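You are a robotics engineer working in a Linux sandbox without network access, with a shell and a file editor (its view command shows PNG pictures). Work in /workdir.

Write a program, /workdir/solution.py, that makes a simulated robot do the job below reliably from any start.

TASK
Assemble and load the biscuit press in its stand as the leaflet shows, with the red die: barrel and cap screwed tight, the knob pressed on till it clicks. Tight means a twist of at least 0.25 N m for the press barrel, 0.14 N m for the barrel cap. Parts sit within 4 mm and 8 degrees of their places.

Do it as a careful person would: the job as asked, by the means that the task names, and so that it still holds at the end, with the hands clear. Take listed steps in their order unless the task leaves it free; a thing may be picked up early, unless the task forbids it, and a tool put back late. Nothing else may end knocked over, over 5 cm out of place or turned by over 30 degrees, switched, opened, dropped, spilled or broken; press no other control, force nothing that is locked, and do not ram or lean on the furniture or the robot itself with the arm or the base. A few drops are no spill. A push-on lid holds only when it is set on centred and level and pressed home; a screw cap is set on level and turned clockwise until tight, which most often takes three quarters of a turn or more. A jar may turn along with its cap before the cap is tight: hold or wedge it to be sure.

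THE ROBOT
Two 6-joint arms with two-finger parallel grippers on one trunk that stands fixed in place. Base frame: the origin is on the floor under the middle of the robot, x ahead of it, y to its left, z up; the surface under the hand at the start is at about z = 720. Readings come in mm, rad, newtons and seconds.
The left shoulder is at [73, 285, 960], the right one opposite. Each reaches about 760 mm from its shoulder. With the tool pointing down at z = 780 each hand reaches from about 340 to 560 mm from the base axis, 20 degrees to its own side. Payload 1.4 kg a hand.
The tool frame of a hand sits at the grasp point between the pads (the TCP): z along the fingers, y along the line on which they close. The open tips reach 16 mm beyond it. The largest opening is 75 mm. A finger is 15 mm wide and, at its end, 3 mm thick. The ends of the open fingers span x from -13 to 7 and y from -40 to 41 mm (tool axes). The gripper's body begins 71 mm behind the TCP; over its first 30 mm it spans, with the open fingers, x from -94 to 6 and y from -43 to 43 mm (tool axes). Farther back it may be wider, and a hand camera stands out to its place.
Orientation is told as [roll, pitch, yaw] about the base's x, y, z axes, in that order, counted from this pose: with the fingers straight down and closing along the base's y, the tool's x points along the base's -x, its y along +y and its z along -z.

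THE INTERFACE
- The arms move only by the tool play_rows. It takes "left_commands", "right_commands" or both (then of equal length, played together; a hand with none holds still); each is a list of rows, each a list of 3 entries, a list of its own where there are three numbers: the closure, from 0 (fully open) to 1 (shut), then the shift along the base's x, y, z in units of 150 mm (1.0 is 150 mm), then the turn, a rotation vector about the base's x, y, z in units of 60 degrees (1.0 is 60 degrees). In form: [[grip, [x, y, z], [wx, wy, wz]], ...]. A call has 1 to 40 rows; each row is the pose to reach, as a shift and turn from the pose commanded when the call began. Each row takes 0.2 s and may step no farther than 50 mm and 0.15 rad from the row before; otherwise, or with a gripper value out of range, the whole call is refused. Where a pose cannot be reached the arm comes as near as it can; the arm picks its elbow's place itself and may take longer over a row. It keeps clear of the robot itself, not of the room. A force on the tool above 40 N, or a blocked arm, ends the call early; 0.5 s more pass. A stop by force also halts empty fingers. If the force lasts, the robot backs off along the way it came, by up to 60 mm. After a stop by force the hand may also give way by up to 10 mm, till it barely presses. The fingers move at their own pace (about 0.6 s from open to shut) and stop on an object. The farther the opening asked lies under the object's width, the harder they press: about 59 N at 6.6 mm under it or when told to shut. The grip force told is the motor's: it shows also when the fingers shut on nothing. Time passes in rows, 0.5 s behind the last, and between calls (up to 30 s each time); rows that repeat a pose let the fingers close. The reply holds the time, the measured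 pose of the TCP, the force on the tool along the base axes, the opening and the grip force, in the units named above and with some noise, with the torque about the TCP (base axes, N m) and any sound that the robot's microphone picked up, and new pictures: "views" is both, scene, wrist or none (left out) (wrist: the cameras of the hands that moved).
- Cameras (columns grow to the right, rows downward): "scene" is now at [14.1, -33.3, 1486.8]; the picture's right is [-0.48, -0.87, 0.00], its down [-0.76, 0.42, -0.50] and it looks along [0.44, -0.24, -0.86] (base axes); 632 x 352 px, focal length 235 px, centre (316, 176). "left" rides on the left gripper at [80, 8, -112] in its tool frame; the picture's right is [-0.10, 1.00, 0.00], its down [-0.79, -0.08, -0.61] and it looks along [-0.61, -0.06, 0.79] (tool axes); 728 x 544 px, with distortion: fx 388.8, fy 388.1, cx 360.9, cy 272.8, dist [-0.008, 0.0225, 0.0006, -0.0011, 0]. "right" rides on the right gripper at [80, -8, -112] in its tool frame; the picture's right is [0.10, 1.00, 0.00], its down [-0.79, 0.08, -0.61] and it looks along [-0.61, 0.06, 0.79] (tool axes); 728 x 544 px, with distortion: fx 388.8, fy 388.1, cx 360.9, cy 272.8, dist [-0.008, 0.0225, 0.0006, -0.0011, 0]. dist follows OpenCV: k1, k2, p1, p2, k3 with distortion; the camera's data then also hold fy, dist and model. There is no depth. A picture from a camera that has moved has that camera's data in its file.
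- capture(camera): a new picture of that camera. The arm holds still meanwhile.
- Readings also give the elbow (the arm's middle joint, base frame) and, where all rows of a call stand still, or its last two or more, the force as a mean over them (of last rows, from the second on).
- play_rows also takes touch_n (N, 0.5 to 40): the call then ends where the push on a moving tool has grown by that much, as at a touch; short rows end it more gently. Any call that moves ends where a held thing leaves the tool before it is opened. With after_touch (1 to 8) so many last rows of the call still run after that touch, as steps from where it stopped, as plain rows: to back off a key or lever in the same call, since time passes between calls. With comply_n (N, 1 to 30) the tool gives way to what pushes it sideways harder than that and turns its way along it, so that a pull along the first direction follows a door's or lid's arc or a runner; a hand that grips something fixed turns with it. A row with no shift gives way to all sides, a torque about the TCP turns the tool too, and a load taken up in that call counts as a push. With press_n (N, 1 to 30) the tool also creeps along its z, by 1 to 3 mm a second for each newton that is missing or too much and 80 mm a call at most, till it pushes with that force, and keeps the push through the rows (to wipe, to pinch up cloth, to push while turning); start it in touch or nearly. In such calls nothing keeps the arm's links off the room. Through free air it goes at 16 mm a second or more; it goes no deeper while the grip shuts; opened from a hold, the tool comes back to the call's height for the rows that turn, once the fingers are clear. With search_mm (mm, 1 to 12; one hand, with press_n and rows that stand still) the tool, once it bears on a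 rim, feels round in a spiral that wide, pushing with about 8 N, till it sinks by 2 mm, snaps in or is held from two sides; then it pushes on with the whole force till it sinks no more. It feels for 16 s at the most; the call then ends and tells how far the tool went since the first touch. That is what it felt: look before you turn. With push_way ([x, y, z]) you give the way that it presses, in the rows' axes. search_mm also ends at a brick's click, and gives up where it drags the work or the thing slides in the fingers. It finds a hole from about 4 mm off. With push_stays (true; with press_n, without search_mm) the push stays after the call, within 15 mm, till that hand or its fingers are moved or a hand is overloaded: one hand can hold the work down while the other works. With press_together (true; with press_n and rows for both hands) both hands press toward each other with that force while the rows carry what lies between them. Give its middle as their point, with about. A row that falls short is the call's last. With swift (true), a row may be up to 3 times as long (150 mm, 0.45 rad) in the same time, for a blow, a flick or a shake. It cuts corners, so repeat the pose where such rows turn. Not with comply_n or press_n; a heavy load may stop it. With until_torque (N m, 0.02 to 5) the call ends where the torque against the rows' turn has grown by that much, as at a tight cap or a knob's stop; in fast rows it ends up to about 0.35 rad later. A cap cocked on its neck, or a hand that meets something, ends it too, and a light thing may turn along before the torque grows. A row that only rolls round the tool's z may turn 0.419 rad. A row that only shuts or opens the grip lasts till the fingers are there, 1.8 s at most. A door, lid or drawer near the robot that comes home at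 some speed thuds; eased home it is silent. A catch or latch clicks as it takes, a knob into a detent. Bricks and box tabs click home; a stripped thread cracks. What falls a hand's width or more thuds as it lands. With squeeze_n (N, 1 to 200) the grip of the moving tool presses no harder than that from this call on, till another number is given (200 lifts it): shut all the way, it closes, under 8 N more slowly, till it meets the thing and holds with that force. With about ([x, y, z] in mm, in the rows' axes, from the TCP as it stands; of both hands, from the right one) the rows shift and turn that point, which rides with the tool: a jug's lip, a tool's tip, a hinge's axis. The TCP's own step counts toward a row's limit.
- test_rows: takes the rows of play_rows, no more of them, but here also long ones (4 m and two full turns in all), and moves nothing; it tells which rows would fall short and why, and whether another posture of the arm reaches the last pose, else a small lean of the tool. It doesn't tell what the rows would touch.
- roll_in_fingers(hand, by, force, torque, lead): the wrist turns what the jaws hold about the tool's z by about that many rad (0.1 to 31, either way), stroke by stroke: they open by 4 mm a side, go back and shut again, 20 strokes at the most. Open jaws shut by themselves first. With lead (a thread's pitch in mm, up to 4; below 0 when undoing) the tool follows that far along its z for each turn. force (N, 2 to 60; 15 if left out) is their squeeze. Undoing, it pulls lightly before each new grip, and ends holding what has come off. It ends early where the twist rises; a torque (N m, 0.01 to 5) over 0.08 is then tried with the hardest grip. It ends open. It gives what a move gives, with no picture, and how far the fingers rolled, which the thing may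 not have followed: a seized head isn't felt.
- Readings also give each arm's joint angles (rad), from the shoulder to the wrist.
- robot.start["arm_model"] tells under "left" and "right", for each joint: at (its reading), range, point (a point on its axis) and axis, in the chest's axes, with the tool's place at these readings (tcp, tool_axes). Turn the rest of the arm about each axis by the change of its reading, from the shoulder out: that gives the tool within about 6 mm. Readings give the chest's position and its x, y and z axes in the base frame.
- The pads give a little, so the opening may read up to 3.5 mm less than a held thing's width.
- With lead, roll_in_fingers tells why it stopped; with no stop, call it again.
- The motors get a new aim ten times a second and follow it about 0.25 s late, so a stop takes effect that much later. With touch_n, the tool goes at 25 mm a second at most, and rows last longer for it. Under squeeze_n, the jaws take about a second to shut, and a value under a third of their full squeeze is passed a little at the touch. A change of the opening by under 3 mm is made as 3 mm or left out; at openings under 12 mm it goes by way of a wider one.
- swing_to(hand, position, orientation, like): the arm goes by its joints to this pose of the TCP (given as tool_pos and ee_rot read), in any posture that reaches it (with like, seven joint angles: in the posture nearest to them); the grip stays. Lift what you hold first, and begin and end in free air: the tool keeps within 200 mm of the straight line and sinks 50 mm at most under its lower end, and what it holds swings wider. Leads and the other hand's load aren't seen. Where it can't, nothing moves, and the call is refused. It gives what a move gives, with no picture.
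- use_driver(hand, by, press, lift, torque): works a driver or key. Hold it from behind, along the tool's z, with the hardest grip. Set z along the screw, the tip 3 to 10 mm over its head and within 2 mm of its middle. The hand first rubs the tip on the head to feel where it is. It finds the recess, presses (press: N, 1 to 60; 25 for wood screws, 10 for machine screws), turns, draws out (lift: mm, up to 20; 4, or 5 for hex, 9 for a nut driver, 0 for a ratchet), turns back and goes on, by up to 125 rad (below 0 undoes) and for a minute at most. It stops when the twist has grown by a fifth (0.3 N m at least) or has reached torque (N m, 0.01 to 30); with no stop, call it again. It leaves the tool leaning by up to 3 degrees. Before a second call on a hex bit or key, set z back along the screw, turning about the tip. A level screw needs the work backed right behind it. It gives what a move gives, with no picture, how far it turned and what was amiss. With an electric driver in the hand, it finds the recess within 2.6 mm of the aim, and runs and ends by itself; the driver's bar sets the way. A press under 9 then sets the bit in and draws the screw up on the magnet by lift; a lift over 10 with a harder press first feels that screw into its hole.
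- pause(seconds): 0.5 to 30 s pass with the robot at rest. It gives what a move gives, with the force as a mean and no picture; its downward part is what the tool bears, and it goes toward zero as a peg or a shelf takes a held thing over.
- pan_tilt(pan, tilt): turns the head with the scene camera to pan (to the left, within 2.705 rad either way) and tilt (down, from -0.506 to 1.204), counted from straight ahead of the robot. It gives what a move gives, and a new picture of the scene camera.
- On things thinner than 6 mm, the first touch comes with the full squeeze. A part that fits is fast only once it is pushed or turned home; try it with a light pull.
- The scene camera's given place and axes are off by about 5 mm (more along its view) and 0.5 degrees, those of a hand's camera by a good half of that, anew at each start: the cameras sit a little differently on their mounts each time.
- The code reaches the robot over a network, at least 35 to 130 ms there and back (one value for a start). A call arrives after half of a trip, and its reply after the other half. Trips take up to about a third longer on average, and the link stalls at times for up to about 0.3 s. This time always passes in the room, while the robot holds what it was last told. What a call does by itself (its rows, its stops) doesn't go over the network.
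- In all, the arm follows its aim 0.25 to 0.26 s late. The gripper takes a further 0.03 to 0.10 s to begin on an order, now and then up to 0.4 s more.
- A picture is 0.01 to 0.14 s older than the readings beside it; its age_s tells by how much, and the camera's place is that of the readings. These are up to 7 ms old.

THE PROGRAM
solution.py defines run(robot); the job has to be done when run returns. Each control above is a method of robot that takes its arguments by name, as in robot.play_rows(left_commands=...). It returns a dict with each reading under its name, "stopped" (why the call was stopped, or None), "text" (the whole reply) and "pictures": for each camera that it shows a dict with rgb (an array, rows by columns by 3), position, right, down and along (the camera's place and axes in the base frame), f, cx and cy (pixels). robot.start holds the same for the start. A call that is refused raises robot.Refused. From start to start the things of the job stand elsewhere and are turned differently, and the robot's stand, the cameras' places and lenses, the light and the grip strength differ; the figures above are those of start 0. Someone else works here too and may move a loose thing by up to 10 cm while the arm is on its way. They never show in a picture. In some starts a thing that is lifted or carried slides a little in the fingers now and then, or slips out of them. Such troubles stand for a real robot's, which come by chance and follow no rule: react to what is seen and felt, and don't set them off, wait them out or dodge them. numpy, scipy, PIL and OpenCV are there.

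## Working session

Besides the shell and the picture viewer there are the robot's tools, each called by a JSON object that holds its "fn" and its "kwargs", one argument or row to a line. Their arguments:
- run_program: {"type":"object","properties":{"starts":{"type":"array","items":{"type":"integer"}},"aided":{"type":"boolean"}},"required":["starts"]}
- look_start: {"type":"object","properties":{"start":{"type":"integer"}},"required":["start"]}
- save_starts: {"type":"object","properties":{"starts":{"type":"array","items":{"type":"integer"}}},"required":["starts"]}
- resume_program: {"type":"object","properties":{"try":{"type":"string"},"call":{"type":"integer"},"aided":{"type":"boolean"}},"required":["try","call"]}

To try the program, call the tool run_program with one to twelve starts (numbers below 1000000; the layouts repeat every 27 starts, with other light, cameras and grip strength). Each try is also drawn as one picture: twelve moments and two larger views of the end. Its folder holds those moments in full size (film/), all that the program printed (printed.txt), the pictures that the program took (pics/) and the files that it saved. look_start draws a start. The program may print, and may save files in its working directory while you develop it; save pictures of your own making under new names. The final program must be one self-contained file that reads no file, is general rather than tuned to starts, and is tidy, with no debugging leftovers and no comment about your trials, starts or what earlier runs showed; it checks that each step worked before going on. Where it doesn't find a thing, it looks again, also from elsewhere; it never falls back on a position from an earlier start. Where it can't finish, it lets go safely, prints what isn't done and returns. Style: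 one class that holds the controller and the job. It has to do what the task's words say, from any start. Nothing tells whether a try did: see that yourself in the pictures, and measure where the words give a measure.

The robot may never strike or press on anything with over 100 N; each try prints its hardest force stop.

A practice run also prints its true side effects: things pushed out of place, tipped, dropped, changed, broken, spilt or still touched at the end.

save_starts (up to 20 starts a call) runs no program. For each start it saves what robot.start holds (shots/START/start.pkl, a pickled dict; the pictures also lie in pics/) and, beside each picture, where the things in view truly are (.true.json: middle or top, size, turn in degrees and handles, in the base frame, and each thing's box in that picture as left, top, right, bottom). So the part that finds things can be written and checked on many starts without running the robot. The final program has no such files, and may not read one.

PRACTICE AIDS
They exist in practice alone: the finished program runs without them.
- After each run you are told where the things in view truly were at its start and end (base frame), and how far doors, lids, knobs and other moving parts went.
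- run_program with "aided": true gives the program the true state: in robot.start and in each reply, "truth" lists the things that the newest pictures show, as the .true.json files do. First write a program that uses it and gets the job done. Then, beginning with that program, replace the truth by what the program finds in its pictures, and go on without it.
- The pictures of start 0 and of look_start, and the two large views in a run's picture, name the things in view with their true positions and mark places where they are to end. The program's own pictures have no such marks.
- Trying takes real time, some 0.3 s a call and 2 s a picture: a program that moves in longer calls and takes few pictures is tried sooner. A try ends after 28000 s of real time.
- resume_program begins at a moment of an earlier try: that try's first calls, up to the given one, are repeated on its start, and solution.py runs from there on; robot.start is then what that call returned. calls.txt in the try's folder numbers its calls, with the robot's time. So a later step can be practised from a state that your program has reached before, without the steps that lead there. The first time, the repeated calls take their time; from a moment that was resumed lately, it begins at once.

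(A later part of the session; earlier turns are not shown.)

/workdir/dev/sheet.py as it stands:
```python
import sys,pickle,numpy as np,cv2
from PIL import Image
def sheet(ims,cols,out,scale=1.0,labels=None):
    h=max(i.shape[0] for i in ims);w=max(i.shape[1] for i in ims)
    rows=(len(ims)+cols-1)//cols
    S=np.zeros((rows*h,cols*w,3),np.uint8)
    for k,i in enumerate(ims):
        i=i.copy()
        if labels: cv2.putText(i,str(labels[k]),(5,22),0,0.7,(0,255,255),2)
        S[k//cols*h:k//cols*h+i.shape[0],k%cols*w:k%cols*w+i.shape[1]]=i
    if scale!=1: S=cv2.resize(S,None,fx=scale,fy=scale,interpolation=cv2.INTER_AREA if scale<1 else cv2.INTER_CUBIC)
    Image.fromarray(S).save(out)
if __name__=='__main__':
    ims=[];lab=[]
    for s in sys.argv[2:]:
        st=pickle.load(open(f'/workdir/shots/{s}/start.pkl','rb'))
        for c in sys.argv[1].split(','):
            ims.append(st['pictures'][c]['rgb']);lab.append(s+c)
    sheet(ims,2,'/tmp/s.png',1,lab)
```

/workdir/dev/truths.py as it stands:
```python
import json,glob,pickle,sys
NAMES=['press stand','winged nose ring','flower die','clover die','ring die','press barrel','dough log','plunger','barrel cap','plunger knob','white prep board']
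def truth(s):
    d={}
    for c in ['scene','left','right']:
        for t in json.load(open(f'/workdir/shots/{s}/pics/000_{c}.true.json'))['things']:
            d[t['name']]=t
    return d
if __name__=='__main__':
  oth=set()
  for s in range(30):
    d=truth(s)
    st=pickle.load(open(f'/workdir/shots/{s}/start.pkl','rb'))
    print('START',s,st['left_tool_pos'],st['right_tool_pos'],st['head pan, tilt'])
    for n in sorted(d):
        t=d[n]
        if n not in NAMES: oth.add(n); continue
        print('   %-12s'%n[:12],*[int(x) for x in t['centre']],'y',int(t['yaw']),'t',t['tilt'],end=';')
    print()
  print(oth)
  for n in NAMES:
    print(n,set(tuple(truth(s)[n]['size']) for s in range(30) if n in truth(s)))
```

```bash
cd /workdir; cat dev/src/4_filter.py dev/src/5_finding.py
```

```text
# ---------------------------------------------------------------- the robot and its job

LINK_DOUBT = [spread(2, 0.35 + 1.1 * axis) for axis in JOINT_AXES]
GOOD_SUPPORT = 0.35       # share of a model's edges that a picture must show to confirm a pose
FOUND_SUPPORT = 0.40      # the same for a thing that is searched for
SURE_SUPPORT = 0.55       # the same where one or two pictures have to do
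SIGHT_LINE = np.array([-0.36, 0, 0.93])     # from a hand's camera past its fingertips
FLOOR_BONUS = 10.0        # well-known flat surfaces may be approached this much closer
PAD = np.array([-1.0, 0, 11])               # the spot of the finger pads that meets a part's axis
TIP = np.array([-1.0, 0, 16])
TIP_CORNERS = np.array([(5.5, 16.0), (-8.2, 15.0)]) - PAD[::2]
TOP_TILTS = np.arange(-60, 76, 7.5) * DEG
SIDE_TILTS = np.array([-135, -112, -90, -75, -60, -45, 45, 60, 75, 90, 112, 135, 180]) * DEG
GRASP_TURNS = np.arange(0, 360, 15) * DEG
BACK_OFF = 60.0
HOVER = 30.0
STROKE_STEP = 5 * DEG
RELAY_COST = 3.0          # for putting a part down on its way and taking it anew
AWKWARD = 14.0            # a plan that costs more is hardly feasible
LEEWAY = np.r_[4, 0, 5, np.array([15, 4, 15]) * DEG]        # how far off a makeshift grasp may be
ATTEMPTS = 30
PITCH = 3.0
ROLL = 48.0               # how far the lying barrel may roll by itself
RAISED = 86.5             # height of the plunger in the barrel while the knob is pressed on
BRACE_PAD = np.array([-1.0, 0, 13])         # the spot of the pads that meets its rod meanwhile
BRACE_REACH = 740.0                         # from the shoulder
BRACE_TILTS = np.array([85, 81]) * DEG
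RUN_UP = 8.0                                # before the fingertips meet what they push
LONGEST_PUSH = 140.0
PECKS = np.vstack([np.zeros((3, 3)), rings((1.0, 0), count=6)[[0, 3, 1, 4, 2, 5]], rings((2.0, 0), count=6)])
RUBS = (1.5, 2.5, 3.5)                      # radii of the circles in which a part feels for an opening
SHAKE = np.array([0.4, 0.7, -0.6, 0.6, 0.6, 0.6]) * DEG
SHAKE_FADE = np.array([1, -0.85, 0.7, -0.6, 0.5, -0.4, 0.3, -0.2, 0])

# The leaflet's steps. Heights are those of the part's foot over the foot of its base: where it
# could meet a rim (entries), where it is let go (release), where it then lies (rest) and where it
# ends (seat). On the part, the fingertips reach down to tip, and from the side they take it at one
# of its middles. Gripped with its squeeze (N), it is as wide as its width.
JOB = {
    "ring": Record(base="stand", entries=[28], release=15, rest=16, seat=16,
                   tip=13.5, middles=[12], squeeze=60, width=57),
    "die": Record(base="ring", entries=[24.3], release=20.5, rest=5, seat=5,
                  tip=3.5, middles=[4.5], squeeze=20, width=46.5),
    "barrel": Record(base="ring", entries=[24.3], release=18, rest=20.5, seat=12.5,
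                     tip=48, middles=[60, 30, 88], squeeze=60, width=52),
    "dough": Record(base="barrel", entries=[100], release=46, rest=0, seat=0,
                    tip=60, middles=[35], squeeze=3, width=36),
    "plunger": Record(base="barrel", entries=[100], release=70, rest=70, seat=70,
                      tip=46, middles=[40], squeeze=40, width=9),
    "cap": Record(base="barrel", entries=[120, 100], release=93, rest=95.5, seat=88,
                  tip=4, middles=[9.5], squeeze=40, width=57),
    "knob": Record(base="plunger", entries=[66.3], release=55, rest=54, seat=54,
                   tip=13, middles=[20], squeeze=60, width=34.5),
}
TIGHT = {"barrel": 0.25, "cap": 0.14}       # N m
TWIST_MARGIN = 0.22                         # N m, for the joints' friction in the readings
DROPPED = ("die", "dough")                  # the same either way up, and let go above their places


def grasps(name):
    """Tool poses in a part's frame. Rows: from above at each tilt, then from the side and below;
    columns: turns about the part's axis."""
    part = JOB[name]
    drops = (np.c_[np.sin(TOP_TILTS), np.cos(TOP_TILTS)] @ TIP_CORNERS.T).max(1)
    tilts, heights = np.vstack([np.c_[TOP_TILTS, part.tip + drops], grid(SIDE_TILTS, part.middles)]).T
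    tilted = slide(Z, heights) @ spin(Y, -tilts) @ FINGERS_DOWN @ pose(-PAD)
    return spin(Z, GRASP_TURNS) @ tilted[:, None]


def cheapest(hand, frame, holds, costs, spots):
    """The plan that takes a part at this pose with the cheapest of these grasps."""
    grasp = holds.reshape(-1, 4, 4)[costs.argmin()].copy()
    return Record(hand=hand, frame=frame, grasp=grasp, cost=costs.min(), spots=spots)


def parking(hand):
    return pose((275, 370 * SIDE[hand], 1005), Z * 0.3 * SIDE[hand]) @ FINGERS_DOWN


def open_width(name):
    return min(75, JOB[name].width + 25)


def precarious(name, frame):
    """Whether a short roll would take a part off the board from this pose in the board's frame."""
    ends = carry(frame, MODELS[name].centre[None]) + np.outer((-ROLL, ROLL), np.cross(frame[:3, 2], Z))
    return (abs(ends[:, :2]) > BOARD_HALF).any()


def grip_doubt(frame, shift, turn):
    """Covariance of a part at this pose in the tool: it can slide and turn between the pads."""
    local = adjoint(inv(frame) @ pose(PAD))
    own = spread(0.01, (0.01, 0.01, 0.5 * turn))
    return local @ spread((shift, 0.4, shift), (0.6, turn, 0.6)) @ local.T + own


class BiscuitPress:
    """Sees, plans and moves, and with that does the job."""

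    def __init__(self, robot):
        self.robot = robot
        self.reply = robot.start
        self.joints = {hand: backward(hand, self.reading(hand)) for hand in SIDE}
        self.play = dict.fromkeys(SIDE, 0.0)
        self.droop = {hand: np.zeros(6) for hand in SIDE}
        self.command = {hand: self.reading(hand) for hand in SIDE}
        self.opening = {hand: robot.start[hand + "_gripper_width"] for hand in SIDE}
        self.adrift = set()         # hands whose commanded pose is known only roughly
        self.lost = set()           # things that are not where they were last seen
        self.slack = 0.0            # how much closer than usual the hands may come to other things
        self.clicked = False        # whether the knob has been heard to click
        self.bracing = None         # the hand that lies on the cap
        self.sounds = []
        self.tried = []             # tool poses at which parts have been gone for or a hand was stopped
        self.setbacks = 0           # stops since a part was last taken
        self.origin = None          # where that part lay
        self.blocked = []           # places at which a part could not be put down
        self.home = None            # where the stand and the board were before they were pushed
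        self.phantoms = {name: [] for name in MODELS}       # poses at which things did not prove to be
        self.misses = dict.fromkeys(MODELS, 0)      # pictures in a row that lacked a loose thing
        links = [*range(6), "tool", "jitter", "camera"]
        names = [*product(SIDE, links), "scene", *MODELS]
        self.slots = {name: slice(6 * i, 6 * i + 6) for i, name in enumerate(names)}
        self.cov = np.zeros((6 * len(names), 6 * len(names)))
        self.frames, self.parents = {}, {}
        for hand in SIDE:
            for j in range(6):
                self.believe((hand, j), pose(), LINK_DOUBT[j])
            self.believe((hand, "tool"), pose(), spread(0.7, 0.2))
            self.believe((hand, "jitter"), pose(), spread(0.2, 0.04))
            mount = inv(self.reading(hand)) @ camera_pose(robot.start["pictures"][hand])
            self.believe((hand, "camera"), mount, spread((2, 2, 4), 0.2), hand)

    # ------------------------------------------------------------ the filter

    def believe(self, name, frame, cov, parent=None):
        """Start a frame afresh at this pose in its parent."""
        slot = self.slots[name]
        self.frames[name], self.parents[name] = frame, parent
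        self.lost.discard(name)
        self.misses[name] = 0
        self.cov[slot, :] = self.cov[:, slot] = 0
        self.cov[slot, slot] = cov

    def loosen(self, name, cov):
        self.cov[self.slots[name], self.slots[name]] += cov

    def attach(self, name, parent, cov):
        """Let a thing ride with another parent from where it is now."""
        self.believe(name, inv(self.world(parent)) @ self.world(name), cov, parent)

    def things(self):
        """The things whose places are known."""
        known = self.frames.keys() - self.lost
        return [name for name in MODELS if name in known and self.parents[name] in (None, *SIDE, *known)]

    def held(self, hand):
        return next((name for name in self.things() if self.parents[name] == hand), None)

    def true_arm(self, hand, joints):
        """Bent joint angles, joint frames and tool pose of the real arm at these readings."""
        bent = joints + sag(hand, joints)
        bent[..., 0] += self.play[hand]
        frames = joint_frames(hand, bent, [self.frames[hand, j] for j in range(6)])
        return bent, frames, frames[-1] @ TOOL @ self.frames[hand, "tool"] @ self.frames[hand, "jitter"]

    def aim(self, hand, tool):
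        """The joint readings at which the real tool has this pose."""
        joints = backward(hand, tool)
        for _ in range(3):
            joints = backward(hand, tool @ inv(self.true_arm(hand, joints)[2]) @ forward(hand, joints))
        return joints

    def chain(self, name):
        """The world pose of a frame or hand, and the filter's frames it hangs on with theirs."""
        if name in SIDE:
            bent, frames, tool = self.true_arm(name, self.joints[name])
            links = [((name, j), frames[j] @ spin(JOINT_AXES[j], -bent[j] - JOINT_ZEROS[j])) for j in range(6)]
            return tool, links + [((name, "tool"), tool), ((name, "jitter"), tool)]
        base, links = self.chain(self.parents[name]) if self.parents[name] else (pose(), [])
        frame = base @ self.frames[name]
        return frame, links + [(name, frame)]

    def world(self, name):
        return self.chain(name)[0]

    def relative(self, camera, name):
        """A thing's pose in a camera's frame, and how it changes with the filter's state."""
        (eye, eye_links), (frame, links) = self.chain(camera), self.chain(name)
        slope = np.zeros((6, len(self.cov)))
        for sign, group in ((1, links), (-1, eye_links)):
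            for link, link_frame in group:
                slope[:, self.slots[link]] += sign * adjoint(inv(frame) @ link_frame)
        return inv(eye) @ frame, slope

    def measure(self, view, name, shape=None):
        """Fit a thing in the newest picture; a convincing fit corrects all that it depends on."""
        shape = shape or MODELS[name]
        if name == "dough" and self.parents[name] in SIDE:
            shape = squeezed(shape, self.frames[name][1, :3], self.reply[self.parents[name] + "_gripper_width"] + 0.5)
        guess, slope = self.relative(view.camera, name)
        cov = slope @ self.cov @ slope.T + spread(0.12, 0.12 / shape.size / DEG)
        result = fit(view, shape, guess, cov, self.occluders(view.camera, name))
        if result is None:
            return None
        result.good = result.support > GOOD_SUPPORT and result.surprise < 40
        if result.good:
            gain = self.cov @ solve(cov, slope).T
            for _ in range(2):
                step = gain @ twist(inv(self.relative(view.camera, name)[0]) @ result.frame)
                for link, frame in self.frames.items():
                    self.frames[link] = frame @ nudge(step[self.slots[link]])
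            self.cov -= gain @ (cov - result.cov) @ gain.T
            self.cov = (self.cov + self.cov.T) / 2
        view.seen[name] = result
        return result

    def occluders(self, camera, name):
        """The other things and the other hand, with their poses in the frame of a hand's camera."""
        solids = [(MODELS[other], self.world(other)) for other in self.things() if other not in (name, "board")]
        other, back = other_hand(camera[0]), inv(self.world(camera))
        solids.append((hand_model(round(self.reply[other + "_gripper_width"])), self.world(other)))
        return [(shape, back @ frame) for shape, frame in solids if name not in SIDE]

    def study(self, hand, picture, fingers=False):
        """Take a hand camera's picture into the filter."""
        view = make_view(picture)
        view.camera = (hand, "camera")
        width = self.reply[hand + "_gripper_width"]
        swing = adjoint(inv(self.world(hand)) @ pose(shoulder(hand)))[:, 5] * 0.6 * SHOULDER_PLAY
        jitter = spread(0.4, 0.15) if self.held(hand) else spread(0.2, 0.04)
        jitter += spread(10, 1.2) * stretch(self.joints[hand]) ** 4
        self.believe((hand, "jitter"), pose(), jitter + np.outer(swing, swing))
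        if fingers:
            self.measure(view, hand, finger_model(width))
        mount = self.frames[hand, "camera"]
        for piece in finger_hulls(width):
            cover(view, view.free, carry(inv(mount), piece))
        view.ahead, view.flow = mount[0] - (0, 0, 0, 10), None
        for name in sorted(self.things(), key=lambda name: (name != "stand", name != "board")):
            if self.parents[name] not in SIDE or self.parents[name] == hand:
                result = self.measure(view, name)
                if result and self.parents[name] == "board" and (result.good or result.support < 0.2):
                    self.misses[name] = 0 if result.good else self.misses[name] + 1
        board, slope = self.relative(view.camera, "board")
        view.eye, view.doubt = inv(board), slope @ self.cov @ slope.T
        return view

    def reading(self, hand):
        turn = Rotation.from_euler("xyz", self.reply[hand + "_ee_rot"]).as_rotvec()
        return pose(self.reply[hand + "_tool_pos"], turn) @ FINGERS_DOWN

    def note(self, reply):
        """Take in the robot's reply."""
        self.reply = reply
        if reply.get("heard"):
            self.sounds.append(reply["heard"])
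        for hand in SIDE:
            joints = backward(hand, self.reading(hand))
            slack = self.play[hand] - 0.42 * (joints[0] - self.joints[hand][0])
            self.play[hand] = np.clip(slack, -SHOULDER_PLAY, SHOULDER_PLAY)
            self.joints[hand] = joints
        return reply

    # ------------------------------------------------------------ finding things

    def find_board(self):
        """Find the board and the stand with the scene camera, turning the head until both show."""
        spots = grid(np.arange(250, 700, 12), np.arange(-400, 400, 12), [BOARD_TOP])
        groups = [(spin(Z, yaw * DEG), spots) for yaw in range(-170, -10, 4)]
        for pan, tilt in ((0, 1.05), (0.3, 0.95), (-0.3, 0.95), (0, 0.8)):
            picture = self.note(self.robot.pan_tilt(pan=pan, tilt=tilt))["pictures"]["scene"]
            view = make_view(picture)
            view.eye = camera_pose(picture)
            cov = spread((10, 10, 6), (0.6, 0.6, 2.5))
            fits = [fit(view, MODELS["board"], inv(view.eye) @ frame, cov)
                    for frame in shortlist(MODELS["board"], [view], [view.free], groups, 1000.0)]
            best = max(filter(None, fits), key=lambda result: result.support, default=None)
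            if best is None or best.support < GOOD_SUPPORT:
                continue
            self.believe("board", level(view.eye @ best.frame, BOARD_TOP), spread((8, 8, 0.01), (0.001, 0.001, 1)))
            view.eye, view.doubt = inv(best.frame), best.cov
            if self.find("stand", [view]):
                return
        raise RuntimeError("the board with the stand on it was not found")

    def ground(self, spots, name=None):
        """Height of the table, the board or the stand's base under spots of the board's frame."""
        borne = BOARD_HALF + STAND_HALF.min() * (name == "stand")      # the stand may jut far over the edge
        height = np.where((abs(spots[:, :2]) < borne).all(1), 0.0, TABLE_TOP - BOARD_TOP)
        if name != "stand" and "stand" in self.things():
            local = carry(inv(self.frames["stand"]), np.c_[spots[:, :2], np.zeros(len(spots))])
            height[(abs(local[:, :2]) < STAND_HALF).all(1)] = 16
        return height

    def resting_groups(self, name, rest):
        """Candidate poses on the board, beside it and leaning over its edge, as (turn, positions)."""
        shape = MODELS[name]
        spots = grid(np.arange(-430, 420, 5.0), np.arange(-195, 240, 5.0), [0])
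        ground = self.ground(spots, name)
        keyed = np.arange(0, 180, 15 if name == "ring" else 8) if shape.planes else [0]
        for yaw in keyed if rest % 180 == 0 else range(0, 360, 12):
            turn = spin(Z, yaw * DEG) @ spin(Y, rest * DEG) @ pose(-shape.centre)
            yield turn, spots + np.outer(ground - carry(turn, shape.skin)[:, 2].min(), Z)
            for outward in (X, -X, Y, -Y) if name != "stand" else ():
                beyond = spots @ outward - abs(outward[:2]) @ BOARD_HALF
                tipped = spin(np.cross(Z, outward), (10 if rest % 180 else 20) * DEG) @ turn
                height = TABLE_TOP - BOARD_TOP - carry(tipped, shape.skin)[:, 2].min()
                yield tipped, spots[(beyond > -4) & (beyond < 28)] + height * Z

    def resting_doubt(self, name, frame, shift, yaw):
        """Covariance of a thing at rest: free to slide and turn, and to tip unless it lies flat."""
        shape = MODELS[name]
        skin, centre = carry(frame, shape.skin), carry(frame, shape.centre[None])
        gaps = skin[:, 2].min() - self.ground((skin + centre) / 2, name)
        flat = abs(gaps).max() < 1.5 and abs(lean(frame) / DEG - shape.rests).min() < 3.6
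        rise, tip = (3, 7) if not flat and name != "stand" else (0.2, 0.15) if abs(frame[2, 2]) > 0.9 else (0.5, 1)
        local = adjoint(inv(frame) @ pose(centre[0]))
        return local @ spread((shift, shift, rise), (tip, tip, yaw)) @ local.T

    def verify(self, name, frame, views):
        """Refine a candidate pose over the views, nearest first; gives its support and the pose."""
        others = [(MODELS[other], inv(self.world("board")) @ self.world(other))
                  for other in self.things() if other not in (name, "board") and self.parents[other] not in SIDE]
        views = [view for view in views if in_view(view, carry(inv(view.eye) @ frame, MODELS[name].centre[None])[0], 0)]
        cov, support, evidence = self.resting_doubt(name, frame, 4, 6), 0.0, 25.0
        for view in sorted(views, key=lambda view: norm(view.eye[:3, 3] - frame[:3, 3]))[:5]:
            back, local = inv(view.eye), adjoint(inv(frame))
            doubt = cov + 2 * local @ view.doubt @ local.T + spread(0.5, 0.5)
            result = fit(view, MODELS[name], back @ frame, doubt, [(shape, back @ at) for shape, at in others])
            if result:
                weight = result.count * ramp(result.share, 0.15, 0.45) * (300 / norm(result.frame[:3, 3])) ** 2
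                support += weight * result.support * ramp(result.surprise, 60, 15)
                evidence += weight
            if result and result.support > GOOD_SUPPORT:
                gain = solve(doubt, cov).T
                frame = frame @ nudge(gain @ twist(inv(back @ frame) @ result.frame))
                cov = cov - gain @ (doubt - result.cov) @ gain.T
        centre = carry(frame, MODELS[name].centre[None])
        clash = any(distance(shape, carry(inv(at), centre))[0] < (0 if shape is MODELS["stand"] else 12)
                    for shape, at in others)
        return (0.0 if clash else support / evidence), frame

    def likeliest(self, name, candidates):
        """The best of (support, pose) pairs; a pose counts less off the board, upset, or where it proved wrong."""
        weighed = [(0.0, None)]
        for support, frame in candidates:
            centre = carry(frame, MODELS[name].centre[None])[0]
            beyond = ramp((abs(centre[:2]) - BOARD_HALF).max(), 0, 25)
            upset = abs(lean(frame) / DEG - MODELS[name].rests[0]) > 35
            weighed.append((support * (1 - 0.12 * beyond - 0.12 * upset - 0.15 * self.doubted(name, frame)), frame))
        return max(weighed, key=lambda pair: pair[0])

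    def doubted(self, name, frame):
        """Whether a thing has been believed at about this place of the board in vain."""
        return any(norm((frame - other)[:3, 3]) < 30 for other in self.phantoms[name])

    def disbelieve(self, name):
        self.phantoms[name].append(self.frames[name])
        self.lost.add(name)

    def find(self, name, views, needed=FOUND_SUPPORT):
        """Search these views for a loose thing, and take it into the filter if it is there."""
        shape, masks = MODELS[name], [view.free.copy() for view in views]
        for (view, free), other in product(zip(views, masks), self.things()):
            if other not in (name, "board", "stand") and self.parents[other] not in SIDE:
                frame = inv(self.world("board") @ view.eye) @ self.world(other)
                cover(view, free, carry(frame, MODELS[other].skin))
        best, found = 0.0, None
        for rest in shape.rests:
            guesses = shortlist(shape, views, masks, self.resting_groups(name, rest))
            support, frame = self.likeliest(name, [self.verify(name, guess, views) for guess in guesses])
            if support > 0.6 * max(best, needed):
                best, found = max((best, found), (support, frame), self.likeliest(name, self.rivals(name, frame, views)),
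                                  key=lambda pair: pair[0])
            if best > SURE_SUPPORT + 0.1:
                break
        if best > needed:
            self.believe(name, found, self.resting_doubt(name, found, 5, 5), "board")
        return best > needed

    def rivals(self, name, frame, views):
        """The lookalikes of a pose, as verify gives them."""
        return [self.verify(name, guess, views) for guess in frame @ MODELS[name].lookalikes]

    def mistaken(self, view, name):
        """Whether a lookalike of a loose thing's pose fits a picture better; it is then believed instead."""
        sight = (inv(self.frames[name]) @ view.eye)[:3, 3] - MODELS[name].centre
        if self.parents[name] != "board" or name == "barrel" and abs(sight[2]) > 0.9 * norm(sight):
            return False
        own = self.verify(name, self.frames[name], [view])[0]
        support, frame = max(self.rivals(name, self.frames[name], [view]), key=lambda pair: pair[0], default=(0, None))
        if support > own + 0.05:
            self.believe(name, frame, self.resting_doubt(name, frame, 3, 3), "board")
        return support > own + 0.05

    def look(self, hand, fingers=False):
        reply = self.send(hand, self.command[hand][None], views="wrist")
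        return self.study(hand, reply["pictures"][hand], fingers)

    def look_at(self, hand, target, reach=330, roll=0.0, fingers=False):
        """Look at a point from about this far off, with the hand rolled about this much."""
        swings, tilts, rolls, reaches = grid(np.array([-30, 0, 30]) * DEG, np.arange(0, 61, 10) * DEG,
                                             roll + np.array([-40, 0, 40]) * DEG, reach * np.r_[0.8, 1, 1.3, 1.7]).T
        heading = np.arctan2(*(target - shoulder(hand))[1::-1])
        tools = (pose(target) @ spin(Z, heading + swings) @ spin(Y, -tilts) @ spin(Z, rolls) @ FINGERS_DOWN
                 @ pose(-self.frames[hand, "camera"][:3, 3] - np.outer(reaches, SIGHT_LINE)))
        cost = (self.strain(hand, tools, self.opening[hand], 35) + abs(swings) + abs(tilts - 10 * DEG)
                + abs(rolls - roll) + 2 * abs(np.log(reaches / reach)))
        if not np.isfinite(cost.min()):
            return None
        self.travel(hand, tools[cost.argmin()])
        return self.look(hand, fingers)

    def sweep(self, hand, roll=0.0, across=-50.0):
        """Views of the half of the board on this hand's side."""
        self.park(other_hand(hand))
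        spots = carry(self.world("board"), grid(-SIDE[hand] * np.r_[50, 190, 330], [across], [0]))
        return [view for spot in spots if (view := self.look_at(hand, spot, 360, roll))]

    def survey(self):
        """Calibrate both hands on the stand and find all the parts."""
        for hand in SIDE:
            self.park(hand)
        self.find_board()
        views = []
        for hand in SIDE:
            self.park(other_hand(hand))
            for roll in (0.6, -0.6):
                views.append(self.look_at(hand, self.world("stand")[:3, 3], 300, roll, fingers=True))
            views += self.sweep(hand)
        for name in MODELS:
            if name not in self.frames:
                self.find(name, list(filter(None, views)))
        return True

    def locate(self, name):
        """Find a thing anew: round its last place first, then all over the board; False if it is nowhere."""
        last = self.world(name if name in self.frames else "board")[:3, 3] * (1, 1, 0) + BOARD_TOP * Z
        self.lost.add(name)
        for hand in SIDE:
            self.lift(hand, BOARD_TOP + 120 - self.world(hand)[2, 3])
        hand = min(SIDE, key=lambda hand: norm(self.world(hand)[:3, 3] - last))
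        self.park(other_hand(hand))
        if name in JOB and norm((last - self.world("stand")[:3, 3])[:2]) < 60 and self.due(name):
            inside = self.parents.get(name) == "stand"
            if self.check_seat(hand, name, self.height(name) if inside else JOB[name].rest):
                return True
        views = [self.look_at(hand, last, 330, roll) for roll in (0.6, -0.6)]
        for needed, sweep in ((SURE_SUPPORT, None), (FOUND_SUPPORT + 0.05, (0, -50)),
                              (FOUND_SUPPORT, (0.6, 60)), (FOUND_SUPPORT - 0.07, (-0.6, -110))):
            if sweep:
                views += [view for hand in SIDE for view in self.sweep(hand, *sweep)]
            self.lost |= {other for other in self.things() if self.misses[other] > 1 and other != "stand"}
            if self.find(name, list(filter(None, views)), needed):
                return True
        self.frames.pop(name, None)
        self.parents.pop(name, None)
        self.lost.discard(name)
        return False

    def refresh(self, *needed):
        """Find the needed things if they are lost; with free hands, also any other that has left its place."""
        for name in (*needed, *MODELS):
            gone = name in self.lost or name in self.frames and self.misses[name] > 1
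            if name in needed and name not in self.things() or gone and not any(map(self.held, SIDE)):
                if not self.locate(name) and name in needed:
                    raise RuntimeError(f"the {name} was not found")
```

```bash
cd /workdir; cat dev/src/3_vision.py; cat dev/harness.py
```

```text
# ---------------------------------------------------------------- pictures

def ramp(values, low, high):
    return np.clip((values - low) / (high - low), 0, 1)


def smooth(rgb):
    return cv2.GaussianBlur(np.float32(rgb), (0, 0), 0.7)


def gradients(view):
    image = smooth(view.rgb)
    return cv2.Sobel(image, -1, 1, 0, scale=1 / 8), cv2.Sobel(image, -1, 0, 1, scale=1 / 8)


def make_view(picture):
    """A picture with its lens and its colour classes (0 to 255); free marks the usable pixels."""
    red, green, blue = cv2.split(smooth(picture["rgb"]))
    bright = np.maximum(np.maximum(red, green), blue) + 10
    shade = bright / np.percentile(np.minimum(green, red), 92)
    tints = {"red": ramp((red - np.maximum(green, blue)) / bright, 0.25, 0.4),
             "green": ramp((green - np.maximum(red, blue)) / bright, 0.04, 0.14)}
    tints["yellow"] = ramp((np.minimum(red, green) - blue) / bright, 0.16, 0.26) * (1 - tints["red"])
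    plain = 1 - np.maximum.reduce(list(tints.values()))
    tints.update(dark=ramp(shade, 0.62, 0.45) * plain, dim=ramp(shade, 0.9, 0.7),
                 steel=ramp(shade, 0.08, 0.2) * plain, pale=ramp(shade, 0.6, 0.8))
    return Record(rgb=picture["rgb"], tints={name: np.uint8(255 * tint) for name, tint in tints.items()},
                  focal=np.float32([picture["f"], picture.get("fy", picture["f"])]),
                  centre=np.float32([picture["cx"], picture["cy"]]),
                  lens=np.float32(picture.get("dist", np.zeros(5))),
                  free=np.ones(red.shape, np.uint8), flow=None, ahead=None, seen={})


def camera_pose(picture):
    axes = np.array([picture["right"], picture["down"], picture["along"]], float).T
    return pose(picture["position"], Rotation.from_matrix(axes).as_rotvec())


def project(view, points):
    """Pixels of points in the camera's frame."""
    depth = np.maximum(points[..., 2], 1)
    x, y = points[..., 0] / depth, points[..., 1] / depth
    k1, k2, p1, p2, _ = view.lens
    r = np.minimum(x * x + y * y, 3)
    gain = 1 + r * (k1 + r * k2) + 2 * (p1 * y + p2 * x).clip(-0.01, 0.01)
    return np.stack([x * gain + p2 * r, y * gain + p1 * r], -1) * view.focal + view.centre


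def sample(image, pixels):
    """Image values at an (m, n, 2) array of pixels; zero outside."""
    return cv2.remap(image, np.float32(pixels).clip(-9, 9999), None, cv2.INTER_LINEAR)


def cover(view, free, points):
    """Clear the mask where a convex piece lies, given by its corners in the camera's frame."""
    if points[:, 2].min() > 5:
        corners = cv2.convexHull(project(view, points).round().astype(np.int32))
        cv2.fillConvexPoly(free, corners, 0)
        cv2.polylines(free, [corners], True, 0, 5)


def flow(view, blur):
    """Edge directions as doubled-angle vectors of about unit length, blurred."""
    if view.flow is None:
        dx, dy = gradients(view)
        xx, yy, xy = (cv2.transform(pair, np.full((1, 3), 1 / 3)) for pair in (dx * dx, dy * dy, dx * dy))
        weight = view.free / (xx + yy + 6 + cv2.GaussianBlur(xx + yy, (0, 0), 3))
        view.flow = np.float16(np.dstack([(xx - yy) * weight, 2 * xy * weight]))
    return cv2.GaussianBlur(np.float32(view.flow), (0, 0), blur)


def edges(shape, eye):
    """Edge points and tangents of a shape that it does not itself hide from the eye."""
    sides = []
    for r, z0, z1 in shape.walls:
        opening = np.arccos(r / max(r, np.hypot(eye[0], eye[1])))
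        for angle in np.arctan2(eye[1], eye[0]) + np.array([opening, -opening]):
            sides.append([(r * np.cos(angle), r * np.sin(angle), z) for z in (z0, z1)])
    points, tangents = (np.vstack(pair) for pair in zip((shape.points, shape.tangents), along(sides, 2)))
    shown = ~hidden(shape, points, eye)
    return points[shown], tangents[shown]


def concealed(points, others):
    """Which points of the camera's frame lie behind other things, given as (shape, pose)."""
    out = np.zeros(len(points), bool)
    for shape, frame in others:
        back = inv(frame)
        out |= hidden(shape, carry(back, points), back[:3, 3], -0.3)
    return out


def sight(view, shape, frame, others):
    """The edges of a shape at a pose (camera frame) that the picture can show."""
    points, tangents = edges(shape, inv(frame)[:3, 3])
    seen = carry(frame, points)
    pixels = project(view, seen)
    shown = (seen[:, 2] > 30) & (pixels > 3).all(1) & (pixels < np.array(view.free.shape[::-1]) - 4).all(1)
    free = sample(view.free, pixels[None])[0] > 0
    shown &= free if view.ahead is None else free | (seen @ view.ahead[:3] + view.ahead[3] > 0)
    shown[shown] = ~concealed(seen[shown], others)
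    return points[shown], tangents[shown]


def image_normals(view, frame, points, tangents):
    pixels = project(view, carry(frame, points))
    way = project(view, carry(frame, points + 0.1 * tangents)) - pixels
    return pixels, way[:, ::-1] * (-1, 1) / (norm(way, axis=1, keepdims=True) + 1e-9)


def thin(points, tangents, most):
    keep = np.linspace(0, len(points) - 1, min(most, len(points))).astype(int)
    return points[keep], tangents[keep]


def colour_votes(view, shape, frames, middle, free, others=()):
    """For poses near a middle one: the summed colour agreement of the tint points, and how many show."""
    agree, shown = np.zeros((2, len(frames)))
    eye = inv(middle)[:3, 3]
    for tint, points in shape.tints:
        if len(shape.walls):
            points = carry(spin(Z, np.arctan2(eye[1], eye[0])), points)
            points = points[(distance(shape, points) < 0) | ~hidden(shape, points, eye)]
        points = points[~concealed(carry(middle, points), others)]
        if len(points):
            pixels = project(view, carry(np.float32(frames), np.float32(points)))
            usable = sample(free, pixels)
            agree += (sample(view.tints[tint], pixels) * usable).sum(1) / 255
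            shown += usable.sum(1)
    return agree, shown


def edge_votes(view, frames, middle, points, tangents, field, free):
    """For poses near a middle one: the summed edge agreement of the points, and how many show."""
    x, y = image_normals(view, middle, points, tangents)[1].T
    pixels = project(view, carry(np.float32(frames), np.float32(points)))
    found, usable = sample(field, pixels), sample(free, pixels)
    return (found[..., 0] * usable) @ (x * x - y * y) + (found[..., 1] * usable) @ (2 * x * y), usable.sum(1)


def pixel_slopes(view, frame, points, normals):
    """How a small motion of the frame moves each point's pixel along its normal."""
    seen = carry(frame, points)
    pull = normals * view.focal / seen[:, 2:]
    pull = np.c_[pull, -(pull * seen[:, :2]).sum(1) / seen[:, 2]] @ frame[:3, :3]
    return np.c_[pull, np.cross(points, pull)]


def anneal(view, shape, guess, cov, others):
    """Coarse pose search: ever narrower random draws from the prior, kept by edges and colour.

    The wider the prior is in the picture, the more searches are made; each gives one pose.
    """
    points, tangents = thin(*sight(view, shape, guess, others), 110)
    if len(points) < 12:
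        return
    root = np.linalg.cholesky(cov)
    slopes = pixel_slopes(view, guess, points, image_normals(view, guess, points, tangents)[1])
    doubt = np.sqrt(((slopes @ root) ** 2).sum(1).mean())
    for _ in range(int(np.clip(doubt / 4, 1, 8))):
        best, width = np.zeros((1, 6)), 1.3
        while doubt * width > 1.2:
            count = int(np.clip(150 * doubt * width, 600, 6000))
            draws = np.vstack([best, CHANCE.choice(best, count) + width * CHANCE.standard_normal((count, 6))])
            frames = guess @ nudge(draws @ root.T)
            field = flow(view, 4 if doubt * width > 14 else 2.5 if doubt * width > 5 else 1.2)
            score = edge_votes(view, frames, frames[0], points, tangents, field, view.free)[0] / len(points)
            agree, shown = colour_votes(view, shape, frames, frames[0], view.free, others)
            score *= (agree + 2) / (shown + 2) * np.exp(-0.004 * (draws**2).sum(1))
            best, width = draws[np.argsort(-score)[:25]], width * 0.4
        yield guess @ nudge(root @ best[0])


def edge_offsets(contrast, pixels, normals, reach):
    """The three strongest edges across each pixel's normal: their offsets and weights."""
    steps = np.arange(-reach - 1, reach + 1.01, 0.5)
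    line = pixels[:, None] + steps[:, None] * normals[:, None]
    dx, dy = (sample(image, line) for image in contrast)
    x, y = normals[:, 0, None, None], normals[:, 1, None, None]
    across, aside = (np.sqrt((g**2).mean(2)) for g in (dx * x + dy * y, dy * x - dx * y))
    before, here, after = across[:, :-2], across[:, 1:-1], across[:, 2:]
    peak = (here > before) & (here >= after) & (here > 1.2) & (aside[:, 1:-1] < 0.5 * here + 0.3)
    offsets = steps[1:-1] + 0.25 * (before - after) / np.minimum(before - 2 * here + after, -1e-6)
    order = np.argsort(-here * peak, 1)[:, :3]
    return np.take_along_axis(offsets * peak, order, 1), np.take_along_axis(ramp(here, 0, 8) * peak, order, 1)


def refine(view, shape, frame, guess, cov, others):
    """Pull a pose onto the picture's edges, against a prior; None if too little of the shape shows."""
    prior, contrast = inv(cov), gradients(view)
    for reach, scale in ((4, 2), (3, 1.2), (2, 0.7)):
        points, tangents = sight(view, shape, frame, others)
        if len(points) < 16:
            return None
        pixels, normals = image_normals(view, frame, points, tangents)
        offsets, strengths = edge_offsets(contrast, pixels, normals, reach)
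        slopes, rows = pixel_slopes(view, frame, points, normals), np.arange(len(points))
        for _ in range(4):
            misses = offsets - ((project(view, carry(frame, points)) - pixels) * normals).sum(1)[:, None]
            weights = strengths / (1 + (misses / scale) ** 2) ** 2
            miss, weight = misses[rows, weights.argmax(1)], weights.max(1)
            information = prior + slopes.T @ (slopes * weight[:, None])
            pull = slopes.T @ (weight * miss) - prior @ twist(inv(guess) @ frame)
            frame = frame @ nudge(solve(information, pull))
    step = twist(inv(guess) @ frame)
    agree, shown = colour_votes(view, shape, frame[None], frame, view.free, others)
    allowed = np.maximum(1, 0.45 * view.focal[0] / carry(frame, points)[:, 2])
    matched = ((abs(misses) < allowed[:, None]) * ramp(strengths, 0, 0.3)).max(1)
    support = matched.mean() * (agree[0] + 3) / (shown[0] + 3)
    return Record(frame=frame, cov=inv(information), support=support, surprise=step @ prior @ step,
                  count=len(points), share=len(points) / len(edges(shape, inv(frame)[:3, 3])[0]))


def fit(view, shape, guess, cov, others=()):
    """The best fit of a shape to a picture from a prior pose (camera frame), or None."""
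    results = [refine(view, shape, start, guess, cov, others) for start in anneal(view, shape, guess, cov, others)]
    return max(filter(None, results), key=lambda result: result.support - result.surprise / 200, default=None)


def in_view(view, point, margin=90):
    """Whether a point of the camera's frame lies in or near the picture."""
    pixel = project(view, point)
    return point[2] > 40 and (pixel > -margin).all() and (pixel < np.array(view.free.shape[::-1]) + margin).all()


def shows(view, name):
    """Whether a picture has confirmed a thing."""
    return name in view.seen and view.seen[name].good


def shortlist(shape, views, masks, groups, tile=120.0, count=8):
    """The most promising distinct poses among groups of candidates (turn, positions), over all views."""
    sources = [(view, inv(view.eye), flow(view, 2.0), free) for view, free in zip(views, masks)]
    scores, poses = [np.zeros(0)], [np.zeros((0, 4, 4))]
    for turn, spots in groups:
        tiles = np.floor(spots[:, :2] / tile) @ (1, 1000)
        for key in np.unique(tiles):
            frames = pose(spots[tiles == key]) @ turn
            middle = pose(spots[tiles == key].mean(0)) @ turn
            usable = [source for source in sources if in_view(source[0], (source[1] @ middle)[:3, 3])]
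            usable = sorted(usable, key=lambda source: norm((source[1] @ middle)[:3, 3]))[:4]
            agree, shown = sum((np.array(colour_votes(view, shape, back @ frames, back @ middle, free))
                                for view, back, _, free in usable), np.zeros((2, len(frames))))
            colour = agree / (shown + 1)
            frames, colour = frames[colour > 0.45], colour[colour > 0.45]
            if len(frames):
                agree, shown = sum(np.array(edge_votes(
                    view, back @ frames, back @ middle, *thin(*edges(shape, inv(back @ middle)[:3, 3]), 60),
                    field, free)) for view, back, field, free in usable)
                score = agree / (shown + 40) * colour
                kept = np.argsort(score)[-40:]
                scores.append(score[kept])
                poses.append(frames[kept])
    poses, best = np.vstack(poses)[np.argsort(-np.concatenate(scores))], []
    while len(poses) and len(best) < count:
        best.append(poses[0])
        poses = poses[(norm(poses[:, :3, 3] - best[-1][:3, 3], axis=1) > 14)
                      | (poses[:, :3, 2] @ best[-1][:3, 2] < 0.7)]
    return best


def grid(*axes):
    return np.stack(np.meshgrid(*axes, indexing="ij"), -1).reshape(-1, len(axes))

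# ======================= dev harness =======================
import pickle, time, copy, traceback, os
np.set_printoptions(precision=2, suppress=True, linewidth=220)
LOGF = open('out.txt', 'w', buffering=1)
def log(*a): print(*a, file=LOGF)
def slim(r): return {**r, "pictures": {c: {a: x for a, x in p.items() if a != "rgb"} for c, p in (r.get("pictures") or {}).items()}}
class Tap:
    def __init__(s, r): s.r = r; s.start = r.start; s.Refused = r.Refused; s.calls = [('start', {}, r.start)]; s.n = 0
    def __getattr__(s, name):
        def f(**k):
            t = time.time(); r = getattr(s.r, name)(**k); s.n += 1; s.calls.append((name, k, slim(r)))
            o = {a: b for a, b in k.items() if not a.endswith('_commands') and a != 'views'}
            h = next((a[:-9] for a in k if a.endswith('_commands')), None)
            if h and name != 'test_rows' and (set(o) - {'touch_n'} or r.get('stopped')):
                extra = [l for l in r['text'].split('\n') if not l.startswith(('t:', 'left_', 'right_', 'chest', 'head pan', 'left joints', 'right joints', 'truth', 'views', 'picture'))]
                log('   #%d' % s.n, h, len(k[h + '_commands']), o, 'F', r[h + '_wrist_force'], 'M', r[h + '_moment'], 'w', r[h + '_gripper_width'], r[h + '_finger_force'], '|', ' '.join(extra)[:400])
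            else:
                for l in r.get('text', '').split('\n'):
                    if 'sound' in l or 'heard' in l: log('   #%d' % s.n, l[:200])
            return r
        return f
def state(b): return copy.deepcopy({k: v for k, v in b.__dict__.items() if k not in ('robot', 'reply')})
SNAPS = []
def brief(a):
    if isinstance(a, np.ndarray): return '%s<%.0f' % (a[:3, 3].round(1), lean(a) / DEG) if a.shape == (4, 4) else str(a.round(1)) if a.size < 7 else 'arr'
    if isinstance(a, (list, tuple)): return '(' + ','.join(brief(x) for x in a[:4]) + ')' if not (a and isinstance(a[0], Record)) else '%d views' % len(a)
    if isinstance(a, Record): return 'R{' + ' '.join('%s=%s' % (k, brief(v)) for k, v in a.__dict__.items() if k in ('hand', 'cost', 'tilt', 'spots', 'support')) + '}'
    return '%.2f' % a if isinstance(a, float) else str(a)
def trace(name, result=False):
    f = getattr(BiscuitPress, name, None)
    if f is None: return
    def g(b, *a, **k):
        if not result: log('#%d t%.0f %s' % (b.robot.n, b.reply['t'], name), *map(brief, a)); SNAPS.append((name, b.robot.n, a, state(b))) if name in CHECKPOINTS else None
        t = time.time(); r = f(b, *a, **k)
        if result: log('#%d t%.0f %s' % (b.robot.n, b.reply['t'], name), *map(brief, a), '->', brief(r), '%.1fs' % (time.time() - t))
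        return r
    setattr(BiscuitPress, name, g)
CHECKPOINTS = ('advance', 'survey', 'secure')
_study = BiscuitPress.study
def study(b, hand, picture, fingers=False):
    pre = state(b); SNAPS.append(('study', b.robot.n, (hand, fingers), pre))
    v = _study(b, hand, picture, fingers); SNAPS.append(('studied', b.robot.n, (hand, v.eye), state(b)))
    log('   #%d look %s' % (b.robot.n, hand), ' '.join('%s%s:%.2f/%.0f' % ('' if x.good else '!', k.replace(' die', ''), x.support, x.surprise) for k, x in v.seen.items()))
    return v
BiscuitPress.study = study
for n_ in 'survey secure advance push_stand pick insert screw set_down recover locate withdraw check_seat shift_plunger'.split(): trace(n_)
for n_ in 'find plan enter tighten wind brace click_on plough plan_shift'.split(): trace(n_, True)
def miss(b, name):
    e = (b.world(name) @ pose(MODELS[name].centre) - b.seat(name, MODELS[name].centre[2]))[:3, 3]
    return 'xy %s h %.1f lean %.1f' % (e[:2].round(1), b.height(name), lean(b.world(name)) / DEG)
_in_place = BiscuitPress.in_place
def in_place(b, name):
    r = _in_place(b, name)
    if b.parents[name] == 'stand': log('   in_place', name, r, miss(b, name), tru(b.reply, *b.watch))
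    return r
BiscuitPress.in_place = in_place
TN = {'stand': 'press stand', 'ring': 'winged nose ring', 'die': 'flower die', 'barrel': 'press barrel', 'dough': 'dough log', 'plunger': 'plunger', 'cap': 'barrel cap', 'knob': 'plunger knob'}
def tru(r, *names):
    T = {x['name']: x for x in r.get('truth', [])}
    return ' '.join('%s[%.0f %.0f %.0f y%.0f t%.0f]' % (n[:2], *T[TN[n]]['centre'], T[TN[n]]['yaw'], T[TN[n]]['tilt']) for n in names if TN[n] in T)
BiscuitPress.watch = ('stand',)
_advance = BiscuitPress.advance
def advance(b, name):
    BiscuitPress.watch = ('stand', name) + ('plunger',) * (name == 'knob'); return _advance(b, name)
BiscuitPress.advance = advance
_bear = BiscuitPress.bear
def bear(b, hand, goal=None, force=0.0, torque=0.0):
    w0 = b.world(hand); ok = _bear(b, hand, goal, force, torque); r = b.reply; w = b.world(hand); goal = w0 if goal is None else goal
    log('      #%d bear %.1f %.2f' % (b.robot.n, force, torque), 'F', r[hand + '_wrist_force'], 'M', r[hand + '_moment'], 'off', (w - goal)[:3, 3].round(1), (twist(w @ inv(goal))[3:] / DEG).round(1), 'z %.1f' % w[2, 3], 'dyaw %.2f' % (twist(w @ inv(w0))[5] / DEG), r.get('heard') or '', tru(r, *b.watch), '' if ok else 'REFUSED')
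    return ok
BiscuitPress.bear = bear
_send = BiscuitPress.send
def send(b, hand, tools, **k):
    try: return _send(b, hand, tools, **k)
    except InterruptedError as e:
        log('   #%d STOP' % b.robot.n, e, '|', ' < '.join(f.name for f in traceback.extract_stack()[-2::-1] if f.name not in ('g', 'f', '<module>'))[:120]); raise
BiscuitPress.send = send
def finish(b):
    try:
        for n in b.things(): log('end', n, b.parents[n], brief(b.world(n) @ pose(MODELS[n].centre)), brief(b.frames[n]))
    except Exception: pass
    calls = [(n, k, {**r, 'pictures': {c: {a: x for a, x in p.items() if a != 'rgb'} for c, p in (r.get('pictures') or {}).items()}}) for n, k, r in b.robot.calls]
    pickle.dump((calls, SNAPS), open('log.pkl', 'wb'))
def job(b, until=None):
    names = list(JOB)
    if not hasattr(b, 'first'): b.persist(b.survey)
    for name in names[names.index(getattr(b, 'first', 'ring')):names.index(until) if until else None]: b.persist(b.advance, name)
def body(b):
    if hasattr(b, 'first'): job(b); b.home is None or b.persist(b.push_stand, b.home.stand); b.persist(b.withdraw)
    else: b.run()
def run(robot):
    tap = Tap(robot)
    if 'RESUME' in globals():
        import base64, zlib
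        tap.start, tap.n, a, st = pickle.loads(zlib.decompress(base64.b64decode(RESUME)))
        b = BiscuitPress(tap); b.__dict__.update(st); b.reply = robot.start; b.first = a[0]
        tap.calls = [('start', {}, tap.start)] + [('skip', {}, {})] * (tap.n - 1) + [('resume', {}, {**robot.start, 'pictures': {}})]
    else:
        for h in SIDE: tap.start.setdefault('pictures', {}).setdefault(h, dict(position=[0, 0, 0], right=[1, 0, 0], down=[0, 1, 0], along=[0, 0, 1]))
        b = BiscuitPress(tap)
    try: body(b)
    except Exception: log(traceback.format_exc()); print(traceback.format_exc()[-600:])
    finally: finish(b)
_rub = BiscuitPress.rub
def rub(b, hand, name, goal, height):
    h0, n0 = b.height(name), b.robot.n; _rub(b, hand, name, goal, height)
    if b.robot.n > n0: log('   #%d rub %s x%d %.1f -> %.1f (%.1f)' % (b.robot.n, name, b.robot.n - n0, h0, b.height(name), height), tru(b.reply, *b.watch))
BiscuitPress.rub = rub
_plough = BiscuitPress.plough
def plough(b, hand, tool, way, length):
    _s = b.send
    def s(h, tools, **k):
        r = _s(h, tools, **k); g = carry(b.world(h), TIP[None])[0] - carry(tool, TIP[None])[0]
        log('      #%d plough %.1f side %.1f up %.1f' % (b.robot.n, g @ way, g @ np.cross(Z, way), g[2]), 'F', r[h + '_wrist_force'], 'lead', (b.command[h] - b.reading(h))[:3, 3].round(), tru(r, 'stand', 'cap'))
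        return r
    b.send = s
    try: return _plough(b, hand, tool, way, length)
    finally: del b.send
BiscuitPress.plough = plough
```

```bash
cd /workdir/dev; cat rl.py; cat ed.py; ls ../runs | tail -40; df -h /workdir | tail -1
```

```text
"load harness logs"
import sys,pickle,glob,time,copy;sys.path.insert(0,'/workdir/dev')
from main import *
from PIL import Image
from truths import truth
from sheet import sheet
np.set_printoptions(precision=1,suppress=True,linewidth=220)
TN={'stand':'press stand','ring':'winged nose ring','die':'flower die','green die':'clover die','yellow die':'ring die','barrel':'press barrel','dough':'dough log','plunger':'plunger','cap':'barrel cap','knob':'plunger knob','board':'white prep board'}
def dirs(n,s='*'): return sorted(glob.glob(f'/workdir/runs/{int(n):03d}_start{s}'),key=lambda d:int(d.split('start')[-1]))
class Run:
    def __init__(s,d,start=None):
        if start is not None: d=dirs(d,start)[0]
        s.d=d;s.start=int(d.split('start')[-1].split('_')[0]);s.calls,s.snaps=pickle.load(open(d+'/log.pkl','rb'))
        s.files=sorted((f for f in glob.glob(d+'/pics/*.png') if not f.split('/')[-1].startswith('000')),key=lambda f:int(f.split('/')[-1].split('_')[0]))
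        s.pn={};k=0
        for i,c in enumerate(s.calls):
            for cam in (c[2]['pictures'] if i else ()): s.pn[i,cam]=s.files[k];assert s.files[k].endswith(cam+'.png');k+=1
    def pic(s,n,cam): return {**s.calls[n][2]['pictures'][cam],'rgb':np.array(Image.open(s.pn[n,cam]).convert('RGB'))}
    def bot(s,n,kind='study'):
        k,n,a,st=[x for x in s.snaps if x[0]==kind and x[1]==n][0];b=BiscuitPress.__new__(BiscuitPress);b.__dict__.update(copy.deepcopy(st));b.reply=s.calls[n][2];b.views=[];b.__dict__.setdefault('phantoms',{n:[] for n in MODELS});return b,a
    def looks(s): return [(x[1],x[2][0]) for x in s.snaps if x[0]=='study']
    def restudy(s,n):
        b,(h,f)=s.bot(n);v=b.study(h,s.pic(n,h),f);return b,v
def overlay(b,v,rgb,names=None,crop=None):
    im=(255*(rgb/255.)**0.8).astype(np.uint8);eye=b.world('board')@v.eye
    for n in names or b.things():
        p,_=sight(v,MODELS[n],inv(eye)@b.world(n),b.occluders(v.camera,n));r=v.seen.get(n)
        for u in project(v,carry(inv(eye)@b.world(n),p))[::1]: cv2.circle(im,tuple((u*16).round().astype(int)),10,(0,220,0) if r is None or r.good else (255,0,255),-1,cv2.LINE_AA,4)
    return np.ascontiguousarray(im[::-1,::-1])
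def show(run,ns,cols=2,over=True,scale=1.0):
    ims=[]
    for n in ns:
        b,(h,eye)=run.bot(n,'studied');b0,v=run.restudy(n);v.eye=eye;rgb=run.pic(n,h)['rgb']
        ims.append(overlay(b,v,rgb) if over else np.ascontiguousarray(rgb[::-1,::-1]))
    sheet(ims,cols,'/tmp/s.png',scale,ns)
def terr(b,s,n):
    T=truth(s%27);B=T['white prep board'];Bp=pose([*B['centre'][:2],730],Z*B['yaw']*DEG)
    f=inv(b.world('board'))@b.world(n);sk=carry(f,MODELS[n].skin);c=carry(f,MODELS[n].centre[None])[0]
    return c-carry(inv(Bp),np.array([T[TN[n]]['centre']]))[0],lean(f)/DEG-T[TN[n]]['tilt']
"ed(file, old, new) and defn(file, source of a def replacing the one of the same name)"
import re,glob
def path(n): return glob.glob('/workdir/dev/src/%s*.py'%n)[0]
def ed(n,old,new,count=1):
    p=path(n);s=open(p).read();assert s.count(old)>=1,('missing',old);assert count!=1 or s.count(old)==1,('many',old);open(p,'w').write(s.replace(old,new))
def span(s,name,ind):
    m=re.search(r'^%sdef %s\('%(ind,name),s,re.M)
    if not m: return None
    e=re.search(r'\n\n+(?= {0,%d}\S)|\n*\Z'%len(ind),s[m.start():]);return m.start(),m.start()+e.start()
def defn(src,after=None):
    src=src.strip('\n');ind,name=re.match(r'( *)def (\w+)',src).groups()
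    for p in sorted(glob.glob('/workdir/dev/src/*.py')):
        s=open(p).read();sp=span(s,name,ind)
        if sp: open(p,'w').write(s[:sp[0]]+src+s[sp[1]:]);return
    for p in sorted(glob.glob('/workdir/dev/src/*.py')):
        s=open(p).read();sp=after and span(s,after,ind)
        if sp: open(p,'w').write(s[:sp[1]]+('\n\n' if ind else '\n\n\n')+src+s[sp[1]:]);return
    raise KeyError(name)
def rm(name,ind='    '):
    for p in sorted(glob.glob('/workdir/dev/src/*.py')):
        s=open(p).read();sp=span(s,name,ind)
        if sp: open(p,'w').write(s[:sp[0]].rstrip('\n')+s[sp[1]:]);return
    raise KeyError(name)
029_start14
029_start16
029_start17
029_start20
029_start25
029_start52
030_start11
030_start12
030_start16
030_start2
030_start24
030_start25
030_start3
030_start52
031_start25
032_start58
032_start59
032_start62
032_start64
032_start67
032_start76
032_start77
032_start80
033_start54
033_start55
033_start60
033_start61
033_start63
033_start68
033_start76
033_start79
034_start60
034_start63
034_start69
034_start71
034_start72
034_start73
034_start74
034_start75
034_start76
/dev/vda        252G   13G   69G  16% /
```

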